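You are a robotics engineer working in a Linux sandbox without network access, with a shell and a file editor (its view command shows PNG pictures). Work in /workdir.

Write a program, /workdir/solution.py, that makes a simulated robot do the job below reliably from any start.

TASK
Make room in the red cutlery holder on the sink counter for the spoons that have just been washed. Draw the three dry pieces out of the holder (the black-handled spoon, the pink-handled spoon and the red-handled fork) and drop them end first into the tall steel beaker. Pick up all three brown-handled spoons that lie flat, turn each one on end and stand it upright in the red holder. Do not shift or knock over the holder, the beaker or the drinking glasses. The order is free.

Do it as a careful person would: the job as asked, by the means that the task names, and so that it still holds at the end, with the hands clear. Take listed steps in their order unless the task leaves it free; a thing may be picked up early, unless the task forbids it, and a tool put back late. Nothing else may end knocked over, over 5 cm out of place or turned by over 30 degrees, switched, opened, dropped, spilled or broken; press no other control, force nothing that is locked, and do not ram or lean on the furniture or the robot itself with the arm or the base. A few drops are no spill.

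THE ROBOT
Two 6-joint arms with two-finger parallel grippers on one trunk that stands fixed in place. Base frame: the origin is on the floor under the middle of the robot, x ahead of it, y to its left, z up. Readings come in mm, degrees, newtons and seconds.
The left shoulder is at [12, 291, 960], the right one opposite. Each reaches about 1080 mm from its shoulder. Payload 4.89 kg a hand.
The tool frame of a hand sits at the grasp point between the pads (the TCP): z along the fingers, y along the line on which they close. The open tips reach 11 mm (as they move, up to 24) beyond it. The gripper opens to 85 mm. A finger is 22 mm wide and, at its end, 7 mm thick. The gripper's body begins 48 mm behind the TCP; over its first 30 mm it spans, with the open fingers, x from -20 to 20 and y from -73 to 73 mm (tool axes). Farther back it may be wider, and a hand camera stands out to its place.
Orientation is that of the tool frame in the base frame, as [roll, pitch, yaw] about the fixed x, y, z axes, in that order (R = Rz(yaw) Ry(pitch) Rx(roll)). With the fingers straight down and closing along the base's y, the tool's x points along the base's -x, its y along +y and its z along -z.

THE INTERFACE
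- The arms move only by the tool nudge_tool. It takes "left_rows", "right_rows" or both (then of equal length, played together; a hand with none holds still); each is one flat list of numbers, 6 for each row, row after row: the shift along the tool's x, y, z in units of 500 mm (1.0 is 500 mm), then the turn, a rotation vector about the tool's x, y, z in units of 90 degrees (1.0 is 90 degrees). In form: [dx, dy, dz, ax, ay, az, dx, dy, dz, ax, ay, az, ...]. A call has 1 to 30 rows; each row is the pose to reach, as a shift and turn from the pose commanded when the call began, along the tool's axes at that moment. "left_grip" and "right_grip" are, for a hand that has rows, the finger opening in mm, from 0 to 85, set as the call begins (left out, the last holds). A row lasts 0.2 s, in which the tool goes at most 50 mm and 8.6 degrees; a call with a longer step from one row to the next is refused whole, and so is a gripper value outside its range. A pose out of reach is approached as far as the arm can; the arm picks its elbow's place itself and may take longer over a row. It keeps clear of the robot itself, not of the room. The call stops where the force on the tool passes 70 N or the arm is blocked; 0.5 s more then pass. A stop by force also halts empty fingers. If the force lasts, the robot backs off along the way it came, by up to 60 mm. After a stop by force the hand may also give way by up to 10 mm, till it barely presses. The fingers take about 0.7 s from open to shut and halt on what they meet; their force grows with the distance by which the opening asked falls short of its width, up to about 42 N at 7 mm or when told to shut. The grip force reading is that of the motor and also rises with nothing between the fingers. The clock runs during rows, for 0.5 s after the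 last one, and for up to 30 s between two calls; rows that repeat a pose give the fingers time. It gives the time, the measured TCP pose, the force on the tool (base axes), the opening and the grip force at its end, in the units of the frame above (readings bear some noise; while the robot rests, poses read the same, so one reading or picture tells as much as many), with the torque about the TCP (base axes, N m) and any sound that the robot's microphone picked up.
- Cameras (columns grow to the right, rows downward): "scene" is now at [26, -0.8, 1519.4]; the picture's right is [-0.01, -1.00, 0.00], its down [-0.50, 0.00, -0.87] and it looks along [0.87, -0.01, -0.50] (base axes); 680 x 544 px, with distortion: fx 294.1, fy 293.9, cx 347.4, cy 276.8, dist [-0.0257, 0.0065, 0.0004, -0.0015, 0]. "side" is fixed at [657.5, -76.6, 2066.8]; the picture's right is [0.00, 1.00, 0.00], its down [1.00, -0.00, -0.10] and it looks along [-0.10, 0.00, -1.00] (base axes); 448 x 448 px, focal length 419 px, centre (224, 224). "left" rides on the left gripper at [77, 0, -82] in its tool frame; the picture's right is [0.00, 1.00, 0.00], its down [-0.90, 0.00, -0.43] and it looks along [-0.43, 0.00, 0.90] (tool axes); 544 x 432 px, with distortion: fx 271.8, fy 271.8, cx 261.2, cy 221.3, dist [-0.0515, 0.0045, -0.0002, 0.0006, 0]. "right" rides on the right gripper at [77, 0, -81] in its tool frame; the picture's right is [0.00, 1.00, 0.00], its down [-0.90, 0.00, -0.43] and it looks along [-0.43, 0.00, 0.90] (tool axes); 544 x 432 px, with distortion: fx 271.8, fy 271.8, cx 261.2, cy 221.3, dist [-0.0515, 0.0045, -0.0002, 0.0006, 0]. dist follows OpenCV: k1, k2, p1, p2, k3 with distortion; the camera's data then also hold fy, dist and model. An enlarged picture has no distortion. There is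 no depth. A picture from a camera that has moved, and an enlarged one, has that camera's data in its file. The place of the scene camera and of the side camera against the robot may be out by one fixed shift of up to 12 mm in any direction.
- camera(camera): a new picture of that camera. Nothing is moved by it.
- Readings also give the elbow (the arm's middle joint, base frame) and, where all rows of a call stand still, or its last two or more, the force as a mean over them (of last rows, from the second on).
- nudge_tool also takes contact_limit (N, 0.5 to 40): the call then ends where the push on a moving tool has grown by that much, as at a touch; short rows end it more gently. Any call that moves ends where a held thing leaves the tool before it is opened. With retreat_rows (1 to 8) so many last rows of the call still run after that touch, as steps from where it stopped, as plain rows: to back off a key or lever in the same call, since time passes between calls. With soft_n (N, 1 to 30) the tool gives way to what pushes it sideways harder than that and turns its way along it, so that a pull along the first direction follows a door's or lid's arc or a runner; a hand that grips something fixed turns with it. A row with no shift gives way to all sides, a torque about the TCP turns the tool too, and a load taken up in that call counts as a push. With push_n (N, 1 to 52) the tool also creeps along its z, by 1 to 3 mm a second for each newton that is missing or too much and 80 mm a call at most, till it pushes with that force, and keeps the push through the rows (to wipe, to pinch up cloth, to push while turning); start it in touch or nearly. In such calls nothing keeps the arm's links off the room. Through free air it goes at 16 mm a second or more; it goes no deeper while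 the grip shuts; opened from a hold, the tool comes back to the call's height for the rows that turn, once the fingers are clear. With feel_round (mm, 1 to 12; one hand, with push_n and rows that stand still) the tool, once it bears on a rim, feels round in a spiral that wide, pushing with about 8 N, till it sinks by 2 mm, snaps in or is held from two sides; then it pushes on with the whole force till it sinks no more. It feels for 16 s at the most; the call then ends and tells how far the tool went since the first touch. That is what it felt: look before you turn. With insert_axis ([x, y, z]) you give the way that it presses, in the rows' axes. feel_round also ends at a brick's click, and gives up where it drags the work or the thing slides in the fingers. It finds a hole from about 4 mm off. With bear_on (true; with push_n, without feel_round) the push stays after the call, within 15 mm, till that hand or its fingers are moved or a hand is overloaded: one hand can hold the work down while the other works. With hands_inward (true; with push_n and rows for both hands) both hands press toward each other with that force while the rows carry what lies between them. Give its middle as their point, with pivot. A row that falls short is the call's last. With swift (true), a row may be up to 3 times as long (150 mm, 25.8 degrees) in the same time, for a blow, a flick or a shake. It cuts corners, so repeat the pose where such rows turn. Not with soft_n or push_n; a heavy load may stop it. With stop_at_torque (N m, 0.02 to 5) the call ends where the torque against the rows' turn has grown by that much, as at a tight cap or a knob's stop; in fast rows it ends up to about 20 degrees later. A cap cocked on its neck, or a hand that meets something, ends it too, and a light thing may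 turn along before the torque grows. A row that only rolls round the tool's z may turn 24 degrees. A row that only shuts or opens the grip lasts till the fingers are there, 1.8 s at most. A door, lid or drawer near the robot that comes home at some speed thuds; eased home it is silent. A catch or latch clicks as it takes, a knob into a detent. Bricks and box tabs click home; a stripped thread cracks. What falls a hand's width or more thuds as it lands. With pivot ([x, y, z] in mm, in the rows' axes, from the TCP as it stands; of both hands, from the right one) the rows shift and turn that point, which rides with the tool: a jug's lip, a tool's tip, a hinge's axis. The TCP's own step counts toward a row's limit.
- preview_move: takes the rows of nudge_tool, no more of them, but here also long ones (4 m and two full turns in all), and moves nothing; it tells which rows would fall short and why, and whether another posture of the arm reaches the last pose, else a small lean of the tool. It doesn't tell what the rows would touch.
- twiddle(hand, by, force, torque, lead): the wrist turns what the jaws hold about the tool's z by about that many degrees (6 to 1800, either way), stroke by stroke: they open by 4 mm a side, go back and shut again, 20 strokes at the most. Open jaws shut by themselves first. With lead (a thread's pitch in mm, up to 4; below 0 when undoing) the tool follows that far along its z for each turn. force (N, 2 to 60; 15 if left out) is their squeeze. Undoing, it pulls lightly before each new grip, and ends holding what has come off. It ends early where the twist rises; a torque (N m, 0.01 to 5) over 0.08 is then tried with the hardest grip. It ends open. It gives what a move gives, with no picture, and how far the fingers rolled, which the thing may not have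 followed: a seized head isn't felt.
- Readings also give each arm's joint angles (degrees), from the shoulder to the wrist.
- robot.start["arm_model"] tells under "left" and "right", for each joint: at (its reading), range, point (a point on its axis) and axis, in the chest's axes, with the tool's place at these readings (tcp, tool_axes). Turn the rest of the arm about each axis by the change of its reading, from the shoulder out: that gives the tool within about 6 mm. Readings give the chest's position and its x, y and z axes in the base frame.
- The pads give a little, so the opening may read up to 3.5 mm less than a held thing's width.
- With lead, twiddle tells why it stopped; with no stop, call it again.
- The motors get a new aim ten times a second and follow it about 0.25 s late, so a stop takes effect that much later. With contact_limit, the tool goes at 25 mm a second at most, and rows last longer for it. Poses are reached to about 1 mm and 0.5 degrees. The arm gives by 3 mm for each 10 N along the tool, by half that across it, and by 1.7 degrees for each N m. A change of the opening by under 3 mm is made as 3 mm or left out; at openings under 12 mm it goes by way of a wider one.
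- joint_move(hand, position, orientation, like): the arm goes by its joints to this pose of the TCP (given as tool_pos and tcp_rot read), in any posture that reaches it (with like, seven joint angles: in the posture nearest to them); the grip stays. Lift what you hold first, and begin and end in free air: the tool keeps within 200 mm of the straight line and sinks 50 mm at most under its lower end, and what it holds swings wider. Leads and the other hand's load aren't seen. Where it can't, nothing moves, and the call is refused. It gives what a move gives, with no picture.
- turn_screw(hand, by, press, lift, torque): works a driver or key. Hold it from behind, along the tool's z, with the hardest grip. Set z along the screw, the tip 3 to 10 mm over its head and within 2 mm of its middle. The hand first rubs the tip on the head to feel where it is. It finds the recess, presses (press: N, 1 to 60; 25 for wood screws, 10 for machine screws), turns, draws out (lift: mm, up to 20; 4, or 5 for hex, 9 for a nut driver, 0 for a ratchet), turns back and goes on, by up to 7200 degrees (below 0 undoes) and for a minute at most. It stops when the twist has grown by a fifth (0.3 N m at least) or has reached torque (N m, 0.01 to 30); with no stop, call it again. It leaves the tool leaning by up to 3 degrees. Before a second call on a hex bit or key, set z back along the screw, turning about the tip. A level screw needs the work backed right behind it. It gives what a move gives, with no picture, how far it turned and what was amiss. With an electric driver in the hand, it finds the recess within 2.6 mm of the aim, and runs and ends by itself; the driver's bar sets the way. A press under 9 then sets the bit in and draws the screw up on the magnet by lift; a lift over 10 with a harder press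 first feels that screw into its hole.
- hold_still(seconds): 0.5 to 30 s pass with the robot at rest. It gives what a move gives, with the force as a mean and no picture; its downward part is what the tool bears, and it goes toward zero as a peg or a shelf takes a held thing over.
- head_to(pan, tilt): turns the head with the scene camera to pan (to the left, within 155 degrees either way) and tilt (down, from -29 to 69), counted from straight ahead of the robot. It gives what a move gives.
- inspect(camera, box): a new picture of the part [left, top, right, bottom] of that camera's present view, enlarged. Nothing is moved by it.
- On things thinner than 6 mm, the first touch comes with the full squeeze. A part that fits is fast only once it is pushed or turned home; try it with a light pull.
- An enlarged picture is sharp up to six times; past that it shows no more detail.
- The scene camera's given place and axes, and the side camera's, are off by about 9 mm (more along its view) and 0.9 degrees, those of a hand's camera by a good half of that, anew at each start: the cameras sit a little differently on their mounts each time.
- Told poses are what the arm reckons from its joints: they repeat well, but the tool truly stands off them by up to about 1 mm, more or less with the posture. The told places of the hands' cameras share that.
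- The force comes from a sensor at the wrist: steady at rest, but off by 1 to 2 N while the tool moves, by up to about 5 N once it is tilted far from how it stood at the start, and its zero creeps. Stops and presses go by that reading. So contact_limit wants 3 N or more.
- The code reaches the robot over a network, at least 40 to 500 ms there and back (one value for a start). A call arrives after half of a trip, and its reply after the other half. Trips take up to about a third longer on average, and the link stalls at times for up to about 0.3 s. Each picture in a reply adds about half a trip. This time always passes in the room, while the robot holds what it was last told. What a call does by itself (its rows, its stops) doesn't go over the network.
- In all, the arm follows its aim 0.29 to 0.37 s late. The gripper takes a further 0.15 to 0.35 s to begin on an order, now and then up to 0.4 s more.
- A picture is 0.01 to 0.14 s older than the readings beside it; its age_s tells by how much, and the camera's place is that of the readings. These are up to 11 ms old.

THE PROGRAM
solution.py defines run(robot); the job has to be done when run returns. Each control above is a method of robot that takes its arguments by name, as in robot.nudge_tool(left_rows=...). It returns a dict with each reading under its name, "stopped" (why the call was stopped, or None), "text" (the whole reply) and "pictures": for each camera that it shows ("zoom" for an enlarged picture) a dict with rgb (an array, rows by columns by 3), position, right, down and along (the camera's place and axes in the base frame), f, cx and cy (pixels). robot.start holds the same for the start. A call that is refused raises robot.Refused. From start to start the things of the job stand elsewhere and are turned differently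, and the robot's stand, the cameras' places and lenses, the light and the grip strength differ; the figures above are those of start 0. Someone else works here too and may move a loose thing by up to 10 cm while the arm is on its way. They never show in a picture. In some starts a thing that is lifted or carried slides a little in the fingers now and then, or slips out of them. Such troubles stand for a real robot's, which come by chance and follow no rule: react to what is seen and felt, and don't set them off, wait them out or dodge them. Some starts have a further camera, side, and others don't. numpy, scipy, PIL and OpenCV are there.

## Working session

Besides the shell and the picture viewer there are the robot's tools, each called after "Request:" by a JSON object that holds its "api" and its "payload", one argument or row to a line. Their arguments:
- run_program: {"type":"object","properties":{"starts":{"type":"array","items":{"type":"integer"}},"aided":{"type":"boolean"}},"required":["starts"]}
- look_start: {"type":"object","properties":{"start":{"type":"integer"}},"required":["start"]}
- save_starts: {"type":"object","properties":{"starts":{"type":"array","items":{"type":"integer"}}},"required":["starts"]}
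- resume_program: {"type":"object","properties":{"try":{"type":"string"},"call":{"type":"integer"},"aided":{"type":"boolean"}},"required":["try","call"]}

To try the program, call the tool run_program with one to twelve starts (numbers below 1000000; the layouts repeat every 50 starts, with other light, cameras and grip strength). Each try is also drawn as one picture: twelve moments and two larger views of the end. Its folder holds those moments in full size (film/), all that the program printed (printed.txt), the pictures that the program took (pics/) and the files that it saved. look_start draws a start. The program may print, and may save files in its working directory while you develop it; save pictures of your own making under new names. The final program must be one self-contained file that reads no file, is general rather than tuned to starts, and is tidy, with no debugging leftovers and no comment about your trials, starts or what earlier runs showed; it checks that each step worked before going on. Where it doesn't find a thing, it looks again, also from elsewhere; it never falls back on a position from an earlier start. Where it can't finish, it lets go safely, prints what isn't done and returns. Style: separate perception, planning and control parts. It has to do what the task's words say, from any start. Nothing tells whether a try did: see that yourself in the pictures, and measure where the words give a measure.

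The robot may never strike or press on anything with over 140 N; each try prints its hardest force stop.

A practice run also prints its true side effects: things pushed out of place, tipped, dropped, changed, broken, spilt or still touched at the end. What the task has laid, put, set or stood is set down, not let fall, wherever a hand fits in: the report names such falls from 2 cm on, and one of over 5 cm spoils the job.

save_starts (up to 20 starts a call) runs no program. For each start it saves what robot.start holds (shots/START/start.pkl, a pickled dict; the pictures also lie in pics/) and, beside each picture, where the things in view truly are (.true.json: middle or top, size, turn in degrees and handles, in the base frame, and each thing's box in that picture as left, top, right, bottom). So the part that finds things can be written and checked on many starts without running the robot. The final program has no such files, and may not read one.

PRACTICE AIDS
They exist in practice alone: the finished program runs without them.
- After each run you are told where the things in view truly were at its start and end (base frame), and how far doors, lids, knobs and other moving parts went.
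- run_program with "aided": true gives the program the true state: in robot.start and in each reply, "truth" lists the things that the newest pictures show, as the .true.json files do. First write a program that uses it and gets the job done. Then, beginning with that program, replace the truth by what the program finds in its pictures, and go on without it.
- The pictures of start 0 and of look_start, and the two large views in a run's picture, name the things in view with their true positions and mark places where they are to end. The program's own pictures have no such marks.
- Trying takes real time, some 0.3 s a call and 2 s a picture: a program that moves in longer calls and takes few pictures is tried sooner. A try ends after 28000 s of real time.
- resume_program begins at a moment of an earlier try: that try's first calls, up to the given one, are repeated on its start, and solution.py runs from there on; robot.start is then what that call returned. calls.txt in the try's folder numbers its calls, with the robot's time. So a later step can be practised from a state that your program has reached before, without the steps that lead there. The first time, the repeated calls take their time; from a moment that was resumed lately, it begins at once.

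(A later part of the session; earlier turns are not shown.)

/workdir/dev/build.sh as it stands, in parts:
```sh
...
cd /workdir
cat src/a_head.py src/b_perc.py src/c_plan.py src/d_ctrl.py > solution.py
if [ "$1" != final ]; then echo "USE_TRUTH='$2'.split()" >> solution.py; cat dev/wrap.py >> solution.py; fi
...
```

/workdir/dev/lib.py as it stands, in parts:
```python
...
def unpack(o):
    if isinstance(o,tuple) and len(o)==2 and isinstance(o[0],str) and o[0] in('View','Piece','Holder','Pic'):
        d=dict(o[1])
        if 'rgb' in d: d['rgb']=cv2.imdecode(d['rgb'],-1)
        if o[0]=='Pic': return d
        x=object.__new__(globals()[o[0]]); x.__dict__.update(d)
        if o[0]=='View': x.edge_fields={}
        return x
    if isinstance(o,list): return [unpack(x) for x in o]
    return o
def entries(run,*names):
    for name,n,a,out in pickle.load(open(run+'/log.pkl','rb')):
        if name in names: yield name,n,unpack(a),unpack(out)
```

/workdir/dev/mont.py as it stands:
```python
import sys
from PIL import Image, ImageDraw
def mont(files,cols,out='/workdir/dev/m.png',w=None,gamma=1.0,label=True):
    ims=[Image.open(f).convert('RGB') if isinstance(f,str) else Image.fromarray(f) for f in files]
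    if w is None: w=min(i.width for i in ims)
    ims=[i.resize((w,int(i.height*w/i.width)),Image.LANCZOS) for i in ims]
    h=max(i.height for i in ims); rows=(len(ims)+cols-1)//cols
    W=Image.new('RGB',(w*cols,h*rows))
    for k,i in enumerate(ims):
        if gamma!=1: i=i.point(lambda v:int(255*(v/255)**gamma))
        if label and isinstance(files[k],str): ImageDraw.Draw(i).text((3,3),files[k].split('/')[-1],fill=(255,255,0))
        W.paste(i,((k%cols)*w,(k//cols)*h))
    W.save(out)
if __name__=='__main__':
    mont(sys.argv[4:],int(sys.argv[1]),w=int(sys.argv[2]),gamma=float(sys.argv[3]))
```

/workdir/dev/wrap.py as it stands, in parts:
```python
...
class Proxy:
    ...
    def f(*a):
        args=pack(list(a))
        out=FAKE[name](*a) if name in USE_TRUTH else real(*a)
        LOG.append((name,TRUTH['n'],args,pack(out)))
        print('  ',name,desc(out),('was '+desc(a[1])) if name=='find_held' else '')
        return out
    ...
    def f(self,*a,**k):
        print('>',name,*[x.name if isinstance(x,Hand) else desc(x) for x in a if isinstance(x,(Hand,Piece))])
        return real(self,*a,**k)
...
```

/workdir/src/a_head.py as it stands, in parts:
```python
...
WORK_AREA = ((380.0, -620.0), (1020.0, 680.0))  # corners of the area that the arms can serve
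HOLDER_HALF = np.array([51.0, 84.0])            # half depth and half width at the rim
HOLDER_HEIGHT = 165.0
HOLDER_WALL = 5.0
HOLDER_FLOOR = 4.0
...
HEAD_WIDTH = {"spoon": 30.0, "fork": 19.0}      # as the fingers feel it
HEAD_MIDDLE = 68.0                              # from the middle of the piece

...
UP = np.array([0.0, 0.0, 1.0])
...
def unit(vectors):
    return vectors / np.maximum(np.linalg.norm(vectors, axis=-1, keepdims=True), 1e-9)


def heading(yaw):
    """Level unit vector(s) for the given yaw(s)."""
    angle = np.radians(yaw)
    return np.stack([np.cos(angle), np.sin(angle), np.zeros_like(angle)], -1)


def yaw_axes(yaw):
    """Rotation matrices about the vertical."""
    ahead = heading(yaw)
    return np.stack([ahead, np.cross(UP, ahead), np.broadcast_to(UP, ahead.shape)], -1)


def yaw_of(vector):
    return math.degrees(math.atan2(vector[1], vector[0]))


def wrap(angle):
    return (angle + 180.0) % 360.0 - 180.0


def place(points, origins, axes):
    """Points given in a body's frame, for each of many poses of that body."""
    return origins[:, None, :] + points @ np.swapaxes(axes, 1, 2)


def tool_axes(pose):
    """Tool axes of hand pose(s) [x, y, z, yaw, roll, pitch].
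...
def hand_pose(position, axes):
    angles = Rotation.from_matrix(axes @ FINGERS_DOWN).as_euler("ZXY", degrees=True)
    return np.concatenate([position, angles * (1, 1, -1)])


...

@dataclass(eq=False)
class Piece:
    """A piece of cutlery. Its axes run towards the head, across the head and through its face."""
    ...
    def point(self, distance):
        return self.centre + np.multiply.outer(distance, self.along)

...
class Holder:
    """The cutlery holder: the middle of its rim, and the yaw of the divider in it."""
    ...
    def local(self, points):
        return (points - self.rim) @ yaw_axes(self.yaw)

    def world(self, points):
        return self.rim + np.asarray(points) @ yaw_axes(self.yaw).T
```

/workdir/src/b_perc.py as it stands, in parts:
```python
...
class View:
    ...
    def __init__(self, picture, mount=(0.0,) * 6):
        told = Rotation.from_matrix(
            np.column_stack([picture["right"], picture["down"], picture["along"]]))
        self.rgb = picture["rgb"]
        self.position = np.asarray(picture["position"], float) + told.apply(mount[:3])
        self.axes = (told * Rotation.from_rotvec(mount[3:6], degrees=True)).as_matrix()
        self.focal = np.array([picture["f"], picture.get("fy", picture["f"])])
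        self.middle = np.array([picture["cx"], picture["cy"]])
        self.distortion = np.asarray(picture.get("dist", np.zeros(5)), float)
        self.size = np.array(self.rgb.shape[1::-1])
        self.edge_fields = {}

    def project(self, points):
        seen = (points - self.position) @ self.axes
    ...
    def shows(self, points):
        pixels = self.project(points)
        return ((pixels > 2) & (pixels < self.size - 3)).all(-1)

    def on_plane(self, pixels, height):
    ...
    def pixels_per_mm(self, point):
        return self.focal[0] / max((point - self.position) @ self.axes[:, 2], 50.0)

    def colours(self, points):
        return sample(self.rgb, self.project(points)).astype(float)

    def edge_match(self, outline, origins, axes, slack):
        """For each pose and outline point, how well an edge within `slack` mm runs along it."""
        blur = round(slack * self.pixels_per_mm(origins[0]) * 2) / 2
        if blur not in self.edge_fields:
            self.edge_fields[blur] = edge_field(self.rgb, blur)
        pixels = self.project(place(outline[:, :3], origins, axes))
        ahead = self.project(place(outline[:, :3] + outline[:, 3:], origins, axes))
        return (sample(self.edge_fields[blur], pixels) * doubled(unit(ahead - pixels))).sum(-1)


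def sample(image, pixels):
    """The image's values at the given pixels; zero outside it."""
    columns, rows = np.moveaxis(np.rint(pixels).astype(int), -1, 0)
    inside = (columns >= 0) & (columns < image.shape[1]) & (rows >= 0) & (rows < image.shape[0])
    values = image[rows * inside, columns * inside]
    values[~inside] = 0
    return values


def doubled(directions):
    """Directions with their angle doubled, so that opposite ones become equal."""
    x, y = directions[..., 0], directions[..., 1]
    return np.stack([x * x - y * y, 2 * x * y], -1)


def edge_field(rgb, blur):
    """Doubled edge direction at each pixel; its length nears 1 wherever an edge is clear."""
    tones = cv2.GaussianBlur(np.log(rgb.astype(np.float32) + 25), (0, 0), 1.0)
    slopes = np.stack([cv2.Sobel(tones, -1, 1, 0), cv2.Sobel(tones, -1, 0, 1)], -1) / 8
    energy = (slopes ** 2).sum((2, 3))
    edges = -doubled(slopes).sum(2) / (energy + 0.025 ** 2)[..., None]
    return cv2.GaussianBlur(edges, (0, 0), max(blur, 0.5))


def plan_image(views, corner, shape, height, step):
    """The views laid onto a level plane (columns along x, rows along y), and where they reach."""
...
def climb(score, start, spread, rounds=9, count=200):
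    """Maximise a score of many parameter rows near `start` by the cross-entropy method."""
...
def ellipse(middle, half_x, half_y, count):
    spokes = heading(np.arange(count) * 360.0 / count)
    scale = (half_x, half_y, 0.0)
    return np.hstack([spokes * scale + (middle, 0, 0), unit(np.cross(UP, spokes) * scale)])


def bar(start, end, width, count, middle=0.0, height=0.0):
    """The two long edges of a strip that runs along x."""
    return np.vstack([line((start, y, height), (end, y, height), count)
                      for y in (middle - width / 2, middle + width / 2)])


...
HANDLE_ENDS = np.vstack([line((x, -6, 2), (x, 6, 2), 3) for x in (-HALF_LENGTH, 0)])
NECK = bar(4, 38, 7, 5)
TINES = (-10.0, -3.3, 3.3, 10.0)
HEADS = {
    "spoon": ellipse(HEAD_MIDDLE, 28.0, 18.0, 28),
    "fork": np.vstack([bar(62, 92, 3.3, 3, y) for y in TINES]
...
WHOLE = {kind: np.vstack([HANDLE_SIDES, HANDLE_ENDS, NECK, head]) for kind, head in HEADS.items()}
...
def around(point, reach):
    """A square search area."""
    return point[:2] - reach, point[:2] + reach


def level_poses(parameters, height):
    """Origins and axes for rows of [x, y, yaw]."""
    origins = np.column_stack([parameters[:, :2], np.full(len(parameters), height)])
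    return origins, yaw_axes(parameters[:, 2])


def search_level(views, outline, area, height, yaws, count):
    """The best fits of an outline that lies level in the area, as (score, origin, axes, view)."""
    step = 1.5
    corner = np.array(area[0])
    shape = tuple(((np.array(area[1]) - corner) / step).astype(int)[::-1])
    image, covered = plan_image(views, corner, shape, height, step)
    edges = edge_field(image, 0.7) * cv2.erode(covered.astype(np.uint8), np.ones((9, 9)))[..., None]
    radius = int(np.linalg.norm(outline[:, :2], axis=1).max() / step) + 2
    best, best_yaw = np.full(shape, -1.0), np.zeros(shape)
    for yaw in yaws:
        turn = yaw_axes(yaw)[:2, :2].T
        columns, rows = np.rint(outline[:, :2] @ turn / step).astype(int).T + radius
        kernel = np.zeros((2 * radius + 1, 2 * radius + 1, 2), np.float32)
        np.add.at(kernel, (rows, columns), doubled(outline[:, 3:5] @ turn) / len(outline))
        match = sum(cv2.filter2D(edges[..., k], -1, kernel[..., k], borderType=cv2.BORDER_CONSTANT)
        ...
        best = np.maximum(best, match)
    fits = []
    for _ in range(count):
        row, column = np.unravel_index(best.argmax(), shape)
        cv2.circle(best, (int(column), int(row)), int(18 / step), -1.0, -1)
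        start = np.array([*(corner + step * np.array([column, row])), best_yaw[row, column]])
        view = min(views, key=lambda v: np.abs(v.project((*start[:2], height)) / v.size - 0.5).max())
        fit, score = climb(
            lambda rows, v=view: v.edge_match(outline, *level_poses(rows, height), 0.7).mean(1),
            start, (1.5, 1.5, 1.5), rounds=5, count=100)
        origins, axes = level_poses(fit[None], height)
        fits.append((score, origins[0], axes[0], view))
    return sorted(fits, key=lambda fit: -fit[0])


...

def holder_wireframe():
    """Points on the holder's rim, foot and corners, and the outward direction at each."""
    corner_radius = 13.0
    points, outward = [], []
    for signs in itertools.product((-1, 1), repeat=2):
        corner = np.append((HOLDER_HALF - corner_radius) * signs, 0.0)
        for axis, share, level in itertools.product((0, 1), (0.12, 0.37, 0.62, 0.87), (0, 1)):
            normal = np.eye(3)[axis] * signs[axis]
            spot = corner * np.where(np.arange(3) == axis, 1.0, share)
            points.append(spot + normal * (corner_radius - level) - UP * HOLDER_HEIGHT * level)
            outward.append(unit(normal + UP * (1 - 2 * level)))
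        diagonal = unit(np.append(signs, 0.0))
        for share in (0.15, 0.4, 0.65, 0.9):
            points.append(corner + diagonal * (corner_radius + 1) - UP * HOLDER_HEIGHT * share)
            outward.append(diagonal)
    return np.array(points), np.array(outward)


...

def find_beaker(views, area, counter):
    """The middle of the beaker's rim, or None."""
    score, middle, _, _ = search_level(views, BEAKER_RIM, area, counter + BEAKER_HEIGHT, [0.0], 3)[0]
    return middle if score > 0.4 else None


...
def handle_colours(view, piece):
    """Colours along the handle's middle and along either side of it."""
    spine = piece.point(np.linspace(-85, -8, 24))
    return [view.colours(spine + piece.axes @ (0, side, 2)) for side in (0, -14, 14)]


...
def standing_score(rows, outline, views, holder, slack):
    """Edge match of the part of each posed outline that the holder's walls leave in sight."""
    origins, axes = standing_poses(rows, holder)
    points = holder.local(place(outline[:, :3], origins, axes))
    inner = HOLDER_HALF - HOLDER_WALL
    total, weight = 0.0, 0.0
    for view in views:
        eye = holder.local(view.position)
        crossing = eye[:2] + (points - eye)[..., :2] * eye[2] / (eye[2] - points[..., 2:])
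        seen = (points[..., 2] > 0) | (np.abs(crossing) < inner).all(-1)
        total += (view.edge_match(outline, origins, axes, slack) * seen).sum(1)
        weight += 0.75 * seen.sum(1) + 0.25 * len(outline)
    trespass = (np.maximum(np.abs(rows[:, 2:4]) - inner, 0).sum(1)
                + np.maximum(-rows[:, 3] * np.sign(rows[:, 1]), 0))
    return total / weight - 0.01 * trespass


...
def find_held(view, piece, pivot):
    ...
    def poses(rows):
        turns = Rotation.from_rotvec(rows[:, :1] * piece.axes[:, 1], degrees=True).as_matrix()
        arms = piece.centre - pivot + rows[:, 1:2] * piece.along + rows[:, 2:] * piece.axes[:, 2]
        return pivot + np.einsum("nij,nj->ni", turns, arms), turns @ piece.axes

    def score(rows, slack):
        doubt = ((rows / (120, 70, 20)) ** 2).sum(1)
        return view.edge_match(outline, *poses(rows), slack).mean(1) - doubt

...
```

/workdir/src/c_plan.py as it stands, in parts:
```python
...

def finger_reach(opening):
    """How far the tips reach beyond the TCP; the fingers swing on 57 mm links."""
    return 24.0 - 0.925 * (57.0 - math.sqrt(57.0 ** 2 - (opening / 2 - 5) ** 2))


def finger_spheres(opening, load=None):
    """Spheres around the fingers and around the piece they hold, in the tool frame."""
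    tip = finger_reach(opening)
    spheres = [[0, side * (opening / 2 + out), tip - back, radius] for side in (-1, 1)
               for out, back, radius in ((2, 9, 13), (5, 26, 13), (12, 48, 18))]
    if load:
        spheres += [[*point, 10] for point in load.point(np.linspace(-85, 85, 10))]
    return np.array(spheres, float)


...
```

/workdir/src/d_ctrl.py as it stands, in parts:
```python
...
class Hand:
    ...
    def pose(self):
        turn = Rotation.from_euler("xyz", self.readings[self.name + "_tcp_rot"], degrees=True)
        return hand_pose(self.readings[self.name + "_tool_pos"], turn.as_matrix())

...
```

```bash
cd /workdir && python3 - <<'E'
p='src/a_head.py'; s=open(p).read()
s=s.replace("HOLDER_HALF = np.array([51.0, 84.0])            #","HOLDER_HALF = np.array([50.0, 82.5])            #").replace("HOLDER_WALL = 5.0","HOLDER_WALL = 4.0").replace("HEAD_MIDDLE = 68.0","HEAD_MIDDLE = 66.0")
s=s.replace('''@dataclass(eq=False)
class Piece:''','''def finger_reach(opening):
    """How far the tips reach beyond the TCP; the fingers swing on 57 mm links."""
    return 24.0 - 0.925 * (57.0 - math.sqrt(57.0 ** 2 - (opening / 2 - 5) ** 2))


@dataclass(eq=False)
class Piece:''')
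open(p,'w').write(s)
p='src/c_plan.py'; s=open(p).read()
a=s.index("def finger_reach"); b=s.index("def finger_spheres"); s=s[:a]+s[b:]
open(p,'w').write(s)
p='src/b_perc.py'; s=open(p).read()
s=s.replace('''        self.edge_fields = {}

''','''        self.clear = np.pad(np.ones(self.size[::-1] - 6, np.uint8), 3)
        self.edge_fields = {}

    def hide(self, corners):
        """Leave what lies behind a convex body out of all matching."""
        hull = cv2.convexHull(np.rint(self.project(corners)).astype(np.int32))
        cv2.fillConvexPoly(self.clear, hull, 0)

    def hide_fingers(self, pose, opening):
        tip, pad = finger_reach(opening), opening / 2
        sections = [(12, pad - 1, pad + 9, tip + 1), (14, pad - 1, pad + 24, tip - 39),
                    (19, pad + 1, pad + 25, tip - 42), (20, pad / 2 + 2, 73, -58)]
        for side, pair in itertools.product((-1, 1), zip(sections, sections[1:])):
            corners = [(x, side * y, z) for half, *span, z in pair for x in (-half, half) for y in span]
            self.hide(pose[:3] + np.array(corners) @ tool_axes(pose).T)

''',1)
s=s.replace('''        pixels = self.project(points)
        return ((pixels > 2) & (pixels < self.size - 3)).all(-1)
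''','''        return sample(self.clear, self.project(points)) > 0
''')
open(p,'w').write(s)
p='dev/lib.py'; s=open(p).read()
s=s.replace("        if o[0]=='View': x.edge_fields={}\n","""        if o[0]=='View':
            x.edge_fields={}; x.clear=np.pad(np.ones(x.size[::-1]-6,np.uint8),3)
            if hasattr(x,'hand_pose'): x.hide_fingers(x.hand_pose,min(x.hand_opening,85))
""")
s+='''
def draw(v,*sets,mask=False):
    im=(255*(v.rgb/255.)**0.7).astype(np.uint8)
    if mask: im[cv2.morphologyEx(v.clear,cv2.MORPH_GRADIENT,np.ones((2,2)))>0]=(0,255,255)
    for P,c in zip(sets,((0,255,0),(255,255,0),(255,0,255),(0,255,255),(255,255,255))*3):
        for q in v.project(P): cv2.circle(im,(int(round(q[0])),int(round(q[1]))),1,c,-1)
    return im
def opts(p,outline=None): return p.centre+(WHOLE[p.kind] if outline is None else outline)[:,:3]@p.axes.T
def runs(pat='00[89]'): return sorted(glob.glob(f'/workdir/runs/{pat}_*'))
'''
open(p,'w').write(s)
E
cd dev && cat > t6.py <<'E'
from lib import *
L=[a[0] for n,k,a,o in entries('/workdir/runs/008_start0','look')]
mont([draw(L[k],mask=True) for k in (0,3,4,6,22,29)],3,w=520)
E
python3 t6.py
```

```text
(no output)
```

View /workdir/dev/m.png

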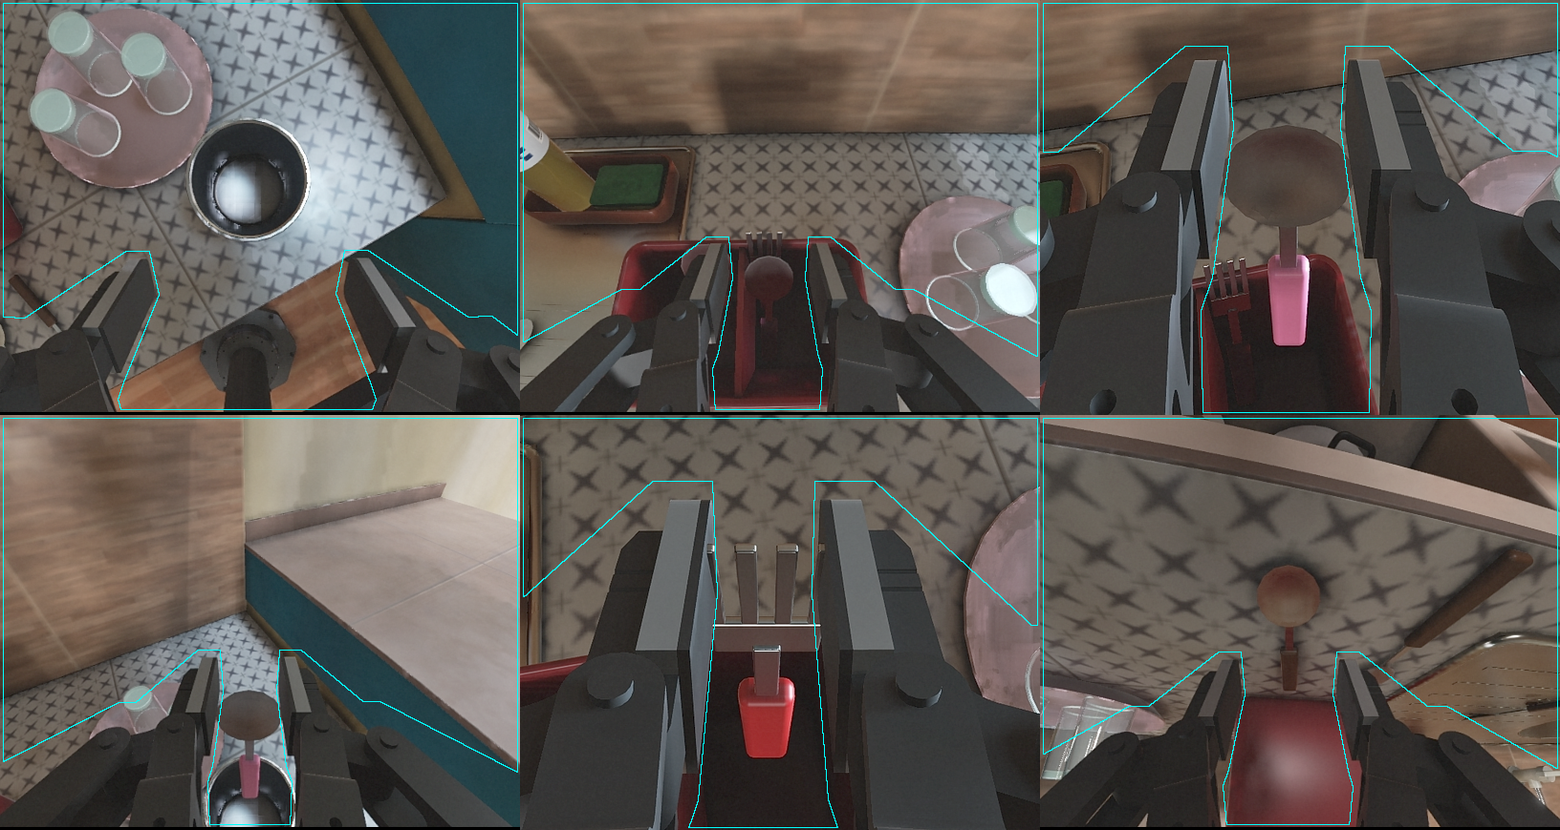

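```bash
cd /workdir && python3 - <<'E'
p='src/b_perc.py'; s=open(p).read()
s=s.replace('''[(12, pad - 1, pad + 9, tip + 1), (14, pad - 1, pad + 24, tip - 39),
                    (19, pad + 1, pad + 25, tip - 42), (20, pad / 2 + 2, 73, -58)]''','''[(11, pad, pad + 11, tip), (13, pad, pad + 17, tip - 39),
                    (17, pad + 1, pad + 19, tip - 42), (18, pad / 2 + 2, 68, -60)]''')
a=s.index("    def edge_match("); b=s.index("def sample(")
s=s[:a]+'''    def edge_match(self, outline, origins, axes, slack, seen=True):
        """For each pose, how well edges run along the outline's visible part, within `slack` mm."""
        blur = round(slack * self.pixels_per_mm(origins[0]) * 2) / 2
        if blur not in self.edge_fields:
            edges = edge_field(self.rgb, self.clear, blur)
            self.edge_fields[blur] = np.dstack([edges, self.clear]) * self.clear[..., None]
        pixels = self.project(place(outline[:, :3], origins, axes))
        ahead = self.project(place(outline[:, :3] + outline[:, 3:], origins, axes))
        found = sample(self.edge_fields[blur], pixels)
        match = (found[..., :2] * doubled(unit(ahead - pixels))).sum(-1)
        return (match * seen).mean(1) / (0.8 * (found[..., 2] * seen).mean(1) + 0.2)


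'''+s[b:]
s=s.replace("def edge_field(rgb, blur):","def edge_field(rgb, mask, blur):").replace("edges = -doubled(slopes).sum(2) / (energy + 0.025 ** 2)[..., None]","edges = -doubled(slopes).sum(2) * (mask / (energy + 0.025 ** 2))[..., None]")
s=s.replace("edge_field(image, 0.7) * cv2.erode(covered.astype(np.uint8), np.ones((9, 9)))[..., None]","edge_field(image, cv2.erode(covered.astype(np.uint8), np.ones((7, 7))), 0.7)")
s=s.replace("*level_poses(rows, height), 0.7).mean(1),","*level_poses(rows, height), 0.7),")
a=s.index("def holder_wireframe"); b=s.index("def find_beaker")
s=s[:a]+'''def holder_outline(eye=None):
    """The edges of the holder's rim and divider; with an eye, those that stand out to it."""
    radius = 13.0
    core = np.append(HOLDER_HALF - radius, 0.0)
    normals = list(heading(np.arange(15.0, 360, 30)))
    points = [core * np.sign(normal) for normal in normals]
    for axis, sign in itertools.product((0, 1), (-1, 1)):
        for share in np.linspace(-0.95, 0.95, 18 - 8 * axis):
            points.append(core * np.where(np.arange(3) == axis, sign, share))
            normals.append(np.eye(3)[axis] * sign)
    points, normals = np.array(points), np.array(normals)
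    outer, inner = (np.hstack([points + normals * out, np.cross(UP, normals)])
                    for out in (radius, radius - HOLDER_WALL))
    if eye is not None:
        facing = ((eye - outer[:, :3]) * normals).sum(1) > 0
        outer, inner = outer[~facing], inner[facing]
    return np.vstack([outer, inner, bar(-40, 44, HOLDER_WALL, 6, height=-3.0)])


def redness(colours):
    return (colours @ (1, -2, 1)) / (colours.sum(-1) + 10)


def refine_holder(view, holder):
    """The holder's pose near the given one, and how clearly its red rim shows there."""
    outline = holder_outline(holder.local(view.position))
    fit = (*holder.rim[:2], holder.yaw)
    for slack, spread in ((1.5, (3, 3, 2)), (0.5, (1, 1, 1))):
        fit, score = climb(
            lambda rows, s=slack: view.edge_match(outline, *level_poses(rows, holder.rim[2]), s),
            fit, spread, rounds=5, count=100)
    holder = Holder(np.append(fit[:2], holder.rim[2]), wrap(2 * fit[2]) / 2)
    inside = holder.world(outline[:, :3] * 0.93)
    red = redness(view.colours(inside[view.shows(inside)])) > 0.12
    return holder, score * red.sum() / max(len(red), 1)


def find_holder(views, area, counter):
    """The holder, or None."""
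    fits = search_level(views, holder_outline(), area, counter + HOLDER_HEIGHT,
                        np.arange(-90, 90, 4.0), 6)
    holder, score = max((refine_holder(view, Holder(rim, yaw_of(axes[:, 0])))
                         for _, rim, axes, view in fits), key=lambda fit: fit[1])
    return holder if score > 0.35 else None


'''+s[b:]
s=s.replace('''    total, weight = 0.0, 0.0
''','''    total = 0.0
''').replace('''        total += (view.edge_match(outline, origins, axes, slack) * seen).sum(1)
        weight += 0.75 * seen.sum(1) + 0.25 * len(outline)
''','''        total += view.edge_match(outline, origins, axes, slack, seen)
''').replace("return total / weight -","return total / len(views) -").replace("*poses(rows), slack).mean(1) - doubt","*poses(rows), slack) - doubt")
open(p,'w').write(s)
E
cd dev && cat > t7.py <<'E'
from lib import *
for run in runs():
    cal={}; rows=[]; t=time.time(); counter=920
    for n,k,a,out in entries(run,'find_holder','calibrate'):
        if n=='calibrate':
            if out: counter=out[1]
            continue
        v=a[0]
        if not hasattr(v,'hand_pose'): continue
        fits=search_level([v],holder_outline(),around(out.rim+(20,-30,0),200),counter+165,np.arange(-90,90,4.),6)
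        R=sorted((refine_holder(v,Holder(r,yaw_of(ax[:,0]))) for _,r,ax,_ in fits),key=lambda f:-f[1])
        h,s=R[0]; s2=max([q for g,q in R if np.linalg.norm(g.rim-h.rim)>8]+[0])
        rows.append([*(h.rim-out.rim),h.yaw-out.yaw,s*10,s2*10])
    rows=np.array(rows); print(run[-8:],rows.min(0),rows.max(0),round((time.time()-t)/len(rows),1))
E
python3 t7.py
```

```text
8_start0 [-3.  -1.1  0.7 -0.   4.9  1.8] [-0.4  0.1  1.3  1.1  7.1  4.3] 1.4
8_start3 [-4.4 -1.4 -0.2 -0.5  4.3  1.2] [-1.3  0.1 -0.   1.2  7.8  5. ] 1.3
9_start1 [-5.7 -2.8 -0.1 -0.2  3.6  1.8] [-0.1  2.4  1.9  1.2  6.   4.4] 1.2
_start11 [-4.1 -1.  -0.5 -0.8  4.4  1.8] [-1.4  1.1 -0.2  1.   7.7  4.6] 1.3
_start13 [-3.9 -1.4 -0.7 -0.3  4.2  0.6] [-1.   1.9 -0.1  1.   7.3  4.5] 1.3
_start15 [-5.3 -2.1 -0.4 -0.5  3.4  1.6] [-2.6  4.1  0.2  1.6  7.5  5. ] 1.2
9_start2 [-4.1 -2.1  0.2  0.1  4.3  2.3] [-2.5  2.1  0.2  1.1  7.1  5.7] 1.0
9_start4 [-4.1 -1.2 -0.3 -0.7  4.1  1.3] [-1.   0.2  0.2  2.   6.6  4. ] 1.1
9_start5 [-4.7 -1.   0.1 -1.2  3.9  1.9] [-0.9  2.2  0.4  0.6  7.4  3.8] 1.5
9_start6 [-4.7 -1.8  0.7 -0.5  3.2  1.6] [-0.6  2.3  1.3  1.5  6.1  3.3] 1.7
9_start7 [-6.9  0.  -0.1 -0.5  3.5  1.8] [-3.7  3.2 -0.1  0.6  4.9  3. ] 1.4
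9_start9 [-3.4 -1.  -0.4 -0.7  4.8  2.5] [-0.6  0.1  0.   1.   7.3  4.9] 1.4
```

```bash
cd /workdir/dev && cat > t6.py <<'E'
from lib import *
ims=[]
for run,ks in (('009_start7',(1,2)),('009_start15',(1,7))):
    L=list(entries('/workdir/runs/'+run,'find_holder'))
    for k in ks:
        v=L[k][2][0]; h=L[k][3]
        o=holder_outline(h.local(v.position))
        ims.append(draw(v,h.world(o[:,:3]),h.world(holder_outline()[:68,:3]-(0,0,165))))
mont(ims,2,w=800)
E
python3 t6.py
```

```text
(no output)
```

View /workdir/dev/m.png

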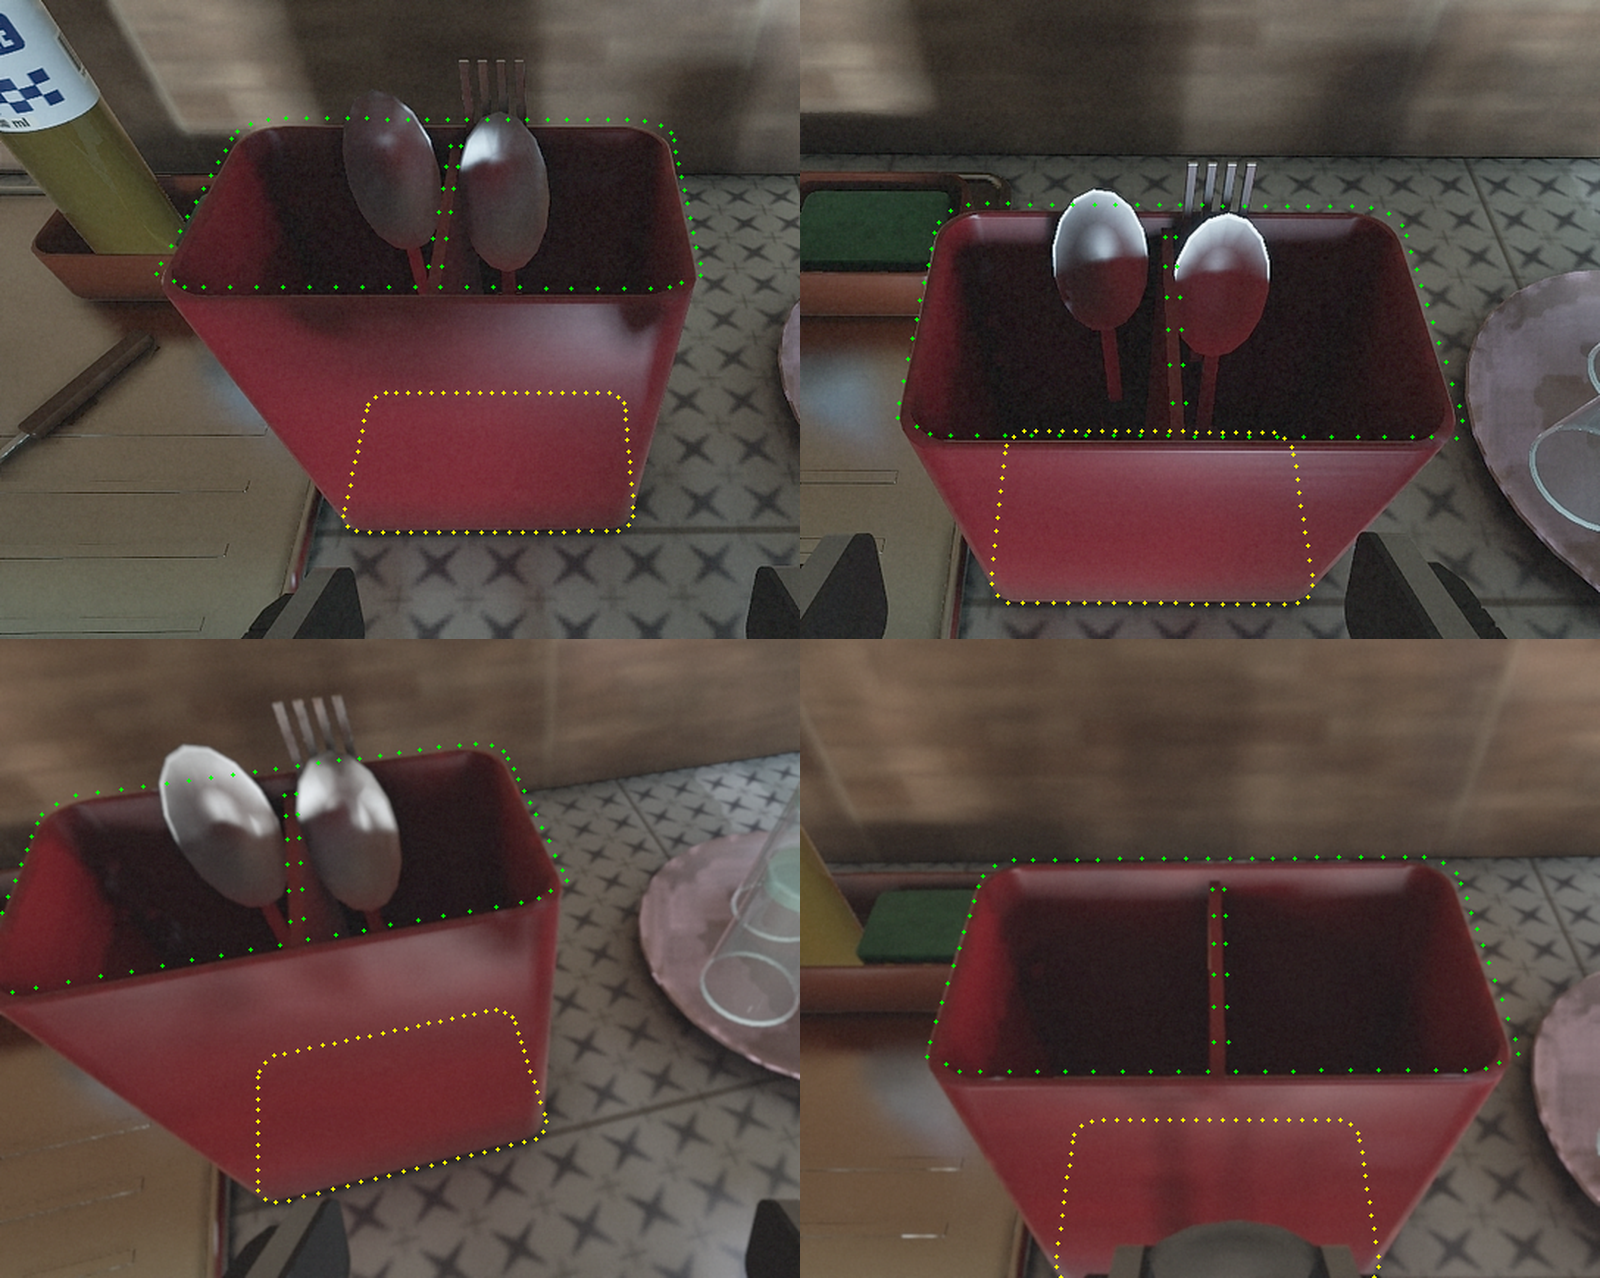

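```bash
cd /workdir/dev && cat > t8.py <<'E'
from lib import *
V=[]
for run in runs():
    L=[(a[0],o) for n,k,a,o in entries(run,'find_holder') if hasattr(a[0],'hand_pose')]
    V.append([L[k] for k in (4,5,6) if k<len(L)])
def outline(eye,hx,hy,wall,radius,dz,dw):
    core=np.array([hx-radius,hy-radius,0]); normals=list(heading(np.arange(15.,360,30))); points=[core*np.sign(n) for n in normals]
    for axis,sign in itertools.product((0,1),(-1,1)):
        for share in np.linspace(-.95,.95,18-8*axis):
            points.append(core*np.where(np.arange(3)==axis,sign,share)); normals.append(np.eye(3)[axis]*sign)
    points,normals=np.array(points),np.array(normals)
    outer,inner=(np.hstack([points+normals*o,np.cross(UP,normals)]) for o in (radius,radius-wall))
    f=((eye-outer[:,:3])*normals).sum(1)>0
    return np.vstack([outer[~f],inner[f],bar(-40,44,dw,8,height=dz)])
for G in V:
    def sc(rows,slack):
        return np.array([np.mean([v.edge_match(outline(h.local(v.position),*r[4:]),(h.rim+r[:3])[None],yaw_axes(r[3])[None],slack)[0] for v,h in G]) for r in rows])
    f,s=climb(lambda r:sc(r,.8),(0,0,-2,0,50,82.5,3.5,13,-2,3.5),(1,1,1,.5,1,1,.7,2,1,.5),rounds=8,count=300)
    print(f,round(s,2))
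E
python3 t8.py
```

```text
[-1.  -0.7  0.4  0.2 49.8 81.8  3.9 15.3 -4.   4. ] 0.81
[ 0.2 -0.6 -2.   0.2 50.4 82.4  4.4 15.3 -4.5  4.1] 0.8
[-1.1 -0.2 -3.2  0.4 49.9 81.8  4.5 15.4 -4.2  4.5] 0.76
[-0.8 -0.9 -1.7  0.3 49.9 81.8  4.3 16.1 -4.8  4.1] 0.79
[-0.6 -0.7 -1.8  0.2 50.  82.1  4.3 15.3 -3.7  4. ] 0.75
[-0.3  1.2 -1.9  0.2 49.9 81.8  3.6 14.9 -4.1  4. ] 0.77
[-0.5 -0.6 -1.8  0.2 49.9 81.9  4.1 15.1 -3.5  4.1] 0.82
[ 0.1 -0.2 -2.2  0.2 49.9 82.3  3.7 15.5 -4.   4.2] 0.77
[-0.9 -0.  -1.   0.4 49.7 81.8  3.8 15.9 -3.8  4.1] 0.78
[-0.4 -0.2 -1.1  0.2 49.4 82.2  3.7 15.3 -3.7  4. ] 0.78
[-0.3  0.8 -2.7  0.4 49.4 81.9  3.5 15.6 -3.7  3.8] 0.74
[-0.  -0.3 -1.1  0.3 49.8 82.2  3.7 15.9 -3.9  4.1] 0.79
```

```bash
cd /workdir && python3 - <<'E'
p='src/a_head.py'; s=open(p).read()
s=s.replace("[50.0, 82.5]","[50.0, 82.0]")
open(p,'w').write(s)
p='src/b_perc.py'; s=open(p).read()
s=s.replace("    radius = 13.0\n","    radius = 15.5\n").replace("np.hstack([points + normals * out, np.cross(UP, normals)])","np.hstack([points + normals * out - 1.8 * UP, np.cross(UP, normals)])").replace("6, height=-3.0)])","6, height=-5.8)])")
open(p,'w').write(s)
E
cd dev && python3 t7.py
```

```text
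8_start0 [-0.5 -1.1  0.7 -0.   4.9  2. ] [1.2 0.4 1.3 1.  7.4 4.3] 1.1
8_start3 [ 0.2 -0.9 -0.2 -0.   5.3  1.2] [ 1.6  0.3 -0.   0.5  8.4  4.3] 0.9
9_start1 [-3.9 -0.6 -0.1 -0.1  5.1  1.9] [1.4 0.7 1.9 1.  7.8 4.3] 1.1
_start11 [ 0.1 -1.1 -0.5 -0.1  5.3  1.7] [ 0.9  0.1 -0.2  0.5  7.6  3.9] 1.0
_start13 [ 0.  -1.1 -0.7 -0.2  4.8  1.3] [ 1.  -0.1 -0.1  0.4  7.9  4.2] 1.1
_start15 [-2.4 -1.7 -0.4 -0.2  5.5  1.6] [0.4 1.4 0.2 0.6 8.5 4.7] 1.3
9_start2 [-0.3 -0.6  0.2  0.1  6.4  2.1] [ 0.4 -0.1  0.2  0.5  7.9  4.4] 1.3
9_start4 [-0.2 -0.6 -0.3 -0.2  5.2  1.7] [ 0.8 -0.   0.2  0.4  7.7  3.4] 1.1
9_start5 [-0.7 -0.4  0.1 -0.1  5.4  1.7] [0.3 0.3 0.4 0.8 8.1 3.5] 1.0
9_start6 [-0.9 -0.5  0.7 -0.4  4.7  1.9] [1.  0.1 1.3 0.4 7.6 3.2] 1.1
9_start7 [-1.6  0.3 -0.1 -0.1  5.   1.8] [-0.3  0.8 -0.1  0.5  7.   3.5] 1.0
9_start9 [-0.5 -0.5 -0.4 -0.5  5.8  2.2] [1.6 0.3 0.  0.4 8.2 4.9] 1.1
```

```bash
cd /workdir && python3 - <<'E'
p='src/b_perc.py'; s=open(p).read()
s=s.replace("NECK = bar(4, 38, 7, 5)","NECK = bar(4, 38, 6, 5, height=2.0)").replace("ellipse(HEAD_MIDDLE, 28.0, 18.0, 28),","ellipse(HEAD_MIDDLE, 27.5, 17.7, 28) + (0, 0, 2, 0, 0, 0),")
open(p,'w').write(s)
E
cd dev && cat > t9.py <<'E'
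from lib import *
def feats(v,p):
    m,a,b=[np.log(c+8) for c in handle_colours(v,p)]
    med=np.median(m,0); rough=np.abs(m.mean(1)-med.mean()).mean()
    con=min(np.median(np.linalg.norm(a-med,axis=1)),np.median(np.linalg.norm(b-med,axis=1)))
    return [rough*10,con*10,*(np.exp(med)-8)]
TT=[];FF=[]
for run in runs():
    counter=920
    for n,k,a,out in entries(run,'find_lying','calibrate'):
        if n=='calibrate':
            if out: counter=out[1]
            continue
        V=a[0]; kind=0 if len(V)>1 else 1 if V[0].hand_opening>80 else 2 if V[0].hand_pose[5]<-10 else 3
        fits=search_level(V,WHOLE['spoon'],a[1],counter+5,np.arange(0,360,3.),8 if kind==0 else 4)
        mid=(np.array(a[1][0])+a[1][1])/2
        want=out if kind==0 else [min(out,key=lambda p:np.linalg.norm(p.centre[:2]-mid))]
        for t in want:
            f=[f for f in fits if np.linalg.norm((f[1]-t.centre)[:2])<35]
            if not f: print('MISS',run[-8:],k,kind); continue
            s,c,ax,v=f[0]; p=Piece('spoon',c,ax,s); e=(p.point(74)-t.point(74))@t.axes
            TT.append([kind,s*10,e[0],e[1],wrap(yaw_of(p.along)-yaw_of(t.along)),*feats(v,p)])
            if abs(TT[-1][4])>3 or (kind and abs(e[0])>4): print('BAD',run[-8:],k,np.array(TT[-1]),t.centre)
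        for s,c,ax,v in fits:
            if all(np.linalg.norm((c-t.centre)[:2])>100 for t in out): FF.append([kind,s*10,*feats(v,Piece('spoon',c,ax,s))])
TT=np.array(TT);FF=np.array(FF); np.savez('ly.npz',TT=TT,FF=FF)
for k in range(4):
    T=TT[TT[:,0]==k,1:];F=FF[FF[:,0]==k,1:]
    print(k,len(T),'\n',T.min(0),'\n',np.median(T,0),'\n',T.max(0)); print(F[np.argsort(-F[:,0])[:5]])
E
time python3 t9.py
```

```text
BAD 8_start3 148 [  2.    7.  -10.9   2.1   0.6   0.3   5.3  65.   46.   34.5] [783. 314. 927.]
BAD 8_start3 153 [ 2.   8.2 -5.4  1.2  0.4  0.4  8.7 50.  35.  26. ] [783. 314. 927.]
MISS 9_start1 6 0
BAD 9_start1 168 [ 2.   6.9 -5.2 -1.1 -0.   0.5  5.2 33.  22.  17. ] [764. 310. 927.]
BAD _start11 165 [ 2.   7.4 -4.9 -0.5 -0.2  0.7  5.6 48.  45.  44. ] [638. 326. 927.]
BAD _start13 141 [  2.    5.9 -12.8  -1.6  -1.8   0.6   3.2  71.5  67.5  62. ] [500.  92. 929.]
BAD _start15 196 [ 2.   7.3 -4.5 -1.8 -0.8  0.5  4.3 46.  33.  25.5] [746. 492. 927.]
BAD 9_start4 166 [ 2.   7.3 -6.3 -0.4 -0.2  0.6  7.1 36.  28.  22. ] [791. 327. 927.]
BAD 9_start6 141 [ 2.   5.2 -8.7 -1.   0.5  0.4 10.8 29.  24.5 19. ] [621.  33. 927.]
BAD 9_start9 6 [  0.    5.3   2.3 -19.6  -5.4   0.6   3.8  26.   17.   12. ] [824. 275. 927.]
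BAD 9_start9 165 [ 2.   6.5 -6.9 -0.6 -0.2  0.4  3.4 37.  21.5 15. ] [824. 275. 927.]
0 35 
 [  4.1 -10.5 -21.6  -5.4   0.1   1.3  24.   16.   12. ] 
 [ 6.6  2.   0.9  0.3  0.3  9.7 31.  20.  15. ] 
 [ 8.1 23.  28.6  1.8  1.5 13.4 45.5 32.5 29.5]
[[ 6.6  1.2  8.3 35.  32.  26. ]
 [ 6.5  0.8  2.  54.  32.  24. ]
 [ 6.4  1.3  3.  53.  47.5 36. ]
 [ 6.4  0.3  2.4 45.  27.  21.5]
 [ 6.3  1.3  2.5 54.  49.5 38.5]]
1 47 
 [ 5.7 -2.4 -1.9 -0.8  0.1  4.6 25.  16.  12. ] 
 [ 7.  -0.7  0.   0.1  0.5 10.2 33.  22.  18. ] 
 [ 8.2  2.1  1.9  1.9  1.1 15.8 46.5 35.5 38. ]
[[ 5.4  0.5  0.9 66.5 42.  30. ]
 [ 5.   0.8  2.6 73.5 70.5 56.5]
 [ 4.9  6.1  2.4 22.  17.5 14.5]
 [ 4.8  0.6  2.  84.5 70.  58.5]
 [ 4.7  1.9  9.9 61.  34.5 28. ]]
2 31 
 [  5.2 -12.8  -1.8  -1.8   0.2   3.1  26.   18.   13.5] 
 [ 7.3 -2.6 -0.3 -0.   0.4  8.5 36.5 26.  20. ] 
 [  8.2   0.2   2.1   0.8   1.5  13.4 128.  120.  115. ]
[[ 6.6  2.8  5.7 45.5 32.5 25.5]
 [ 6.2  0.9 12.1 36.  17.5 14.5]
 [ 6.   2.5  5.9 49.  46.5 39.5]
 [ 6.   1.3  3.4 40.5 26.  20.5]
 [ 5.8  2.1  0.8 69.5 56.  41. ]]
3 16 
 [ 6.1 -1.6 -0.5 -0.3  0.2  3.1 24.  16.  13. ] 
 [ 6.8  0.3  0.3  0.   0.4  9.5 28.  20.  15. ] 
 [ 7.6  3.8  2.4  0.9  0.7 11.5 38.  25.  20. ]
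[[  4.8  10.1   3.5  74.5  67.   47.5]
 [  4.4   5.6   4.7 102.5  99.   81.5]
 [  4.4   1.7   9.4  48.5  34.4  29.5]
 [  4.3   5.5   2.8  74.5  70.5  59. ]
 [  4.    2.6   2.1  70.5  59.5  42. ]]
real	4m57.836s
user	4m56.799s
sys	0m1.202s
```

```bash
cd /workdir/dev && cat > t6.py <<'E'
from lib import *
ims=[]
for run in ('009_start1','009_start9','009_start7','009_start13'):
    n,k,a,out=next(entries('/workdir/runs/'+run,'find_lying'))
    im,c=plan_image(a[0],np.array(WORK_AREA[0]),(866,426),925,1.5)
    ims.append(np.ascontiguousarray(im.transpose(1,0,2)[::-1,::-1]))
mont(ims,2,gamma=0.7)
E
python3 t6.py
```

```text
(no output)
```

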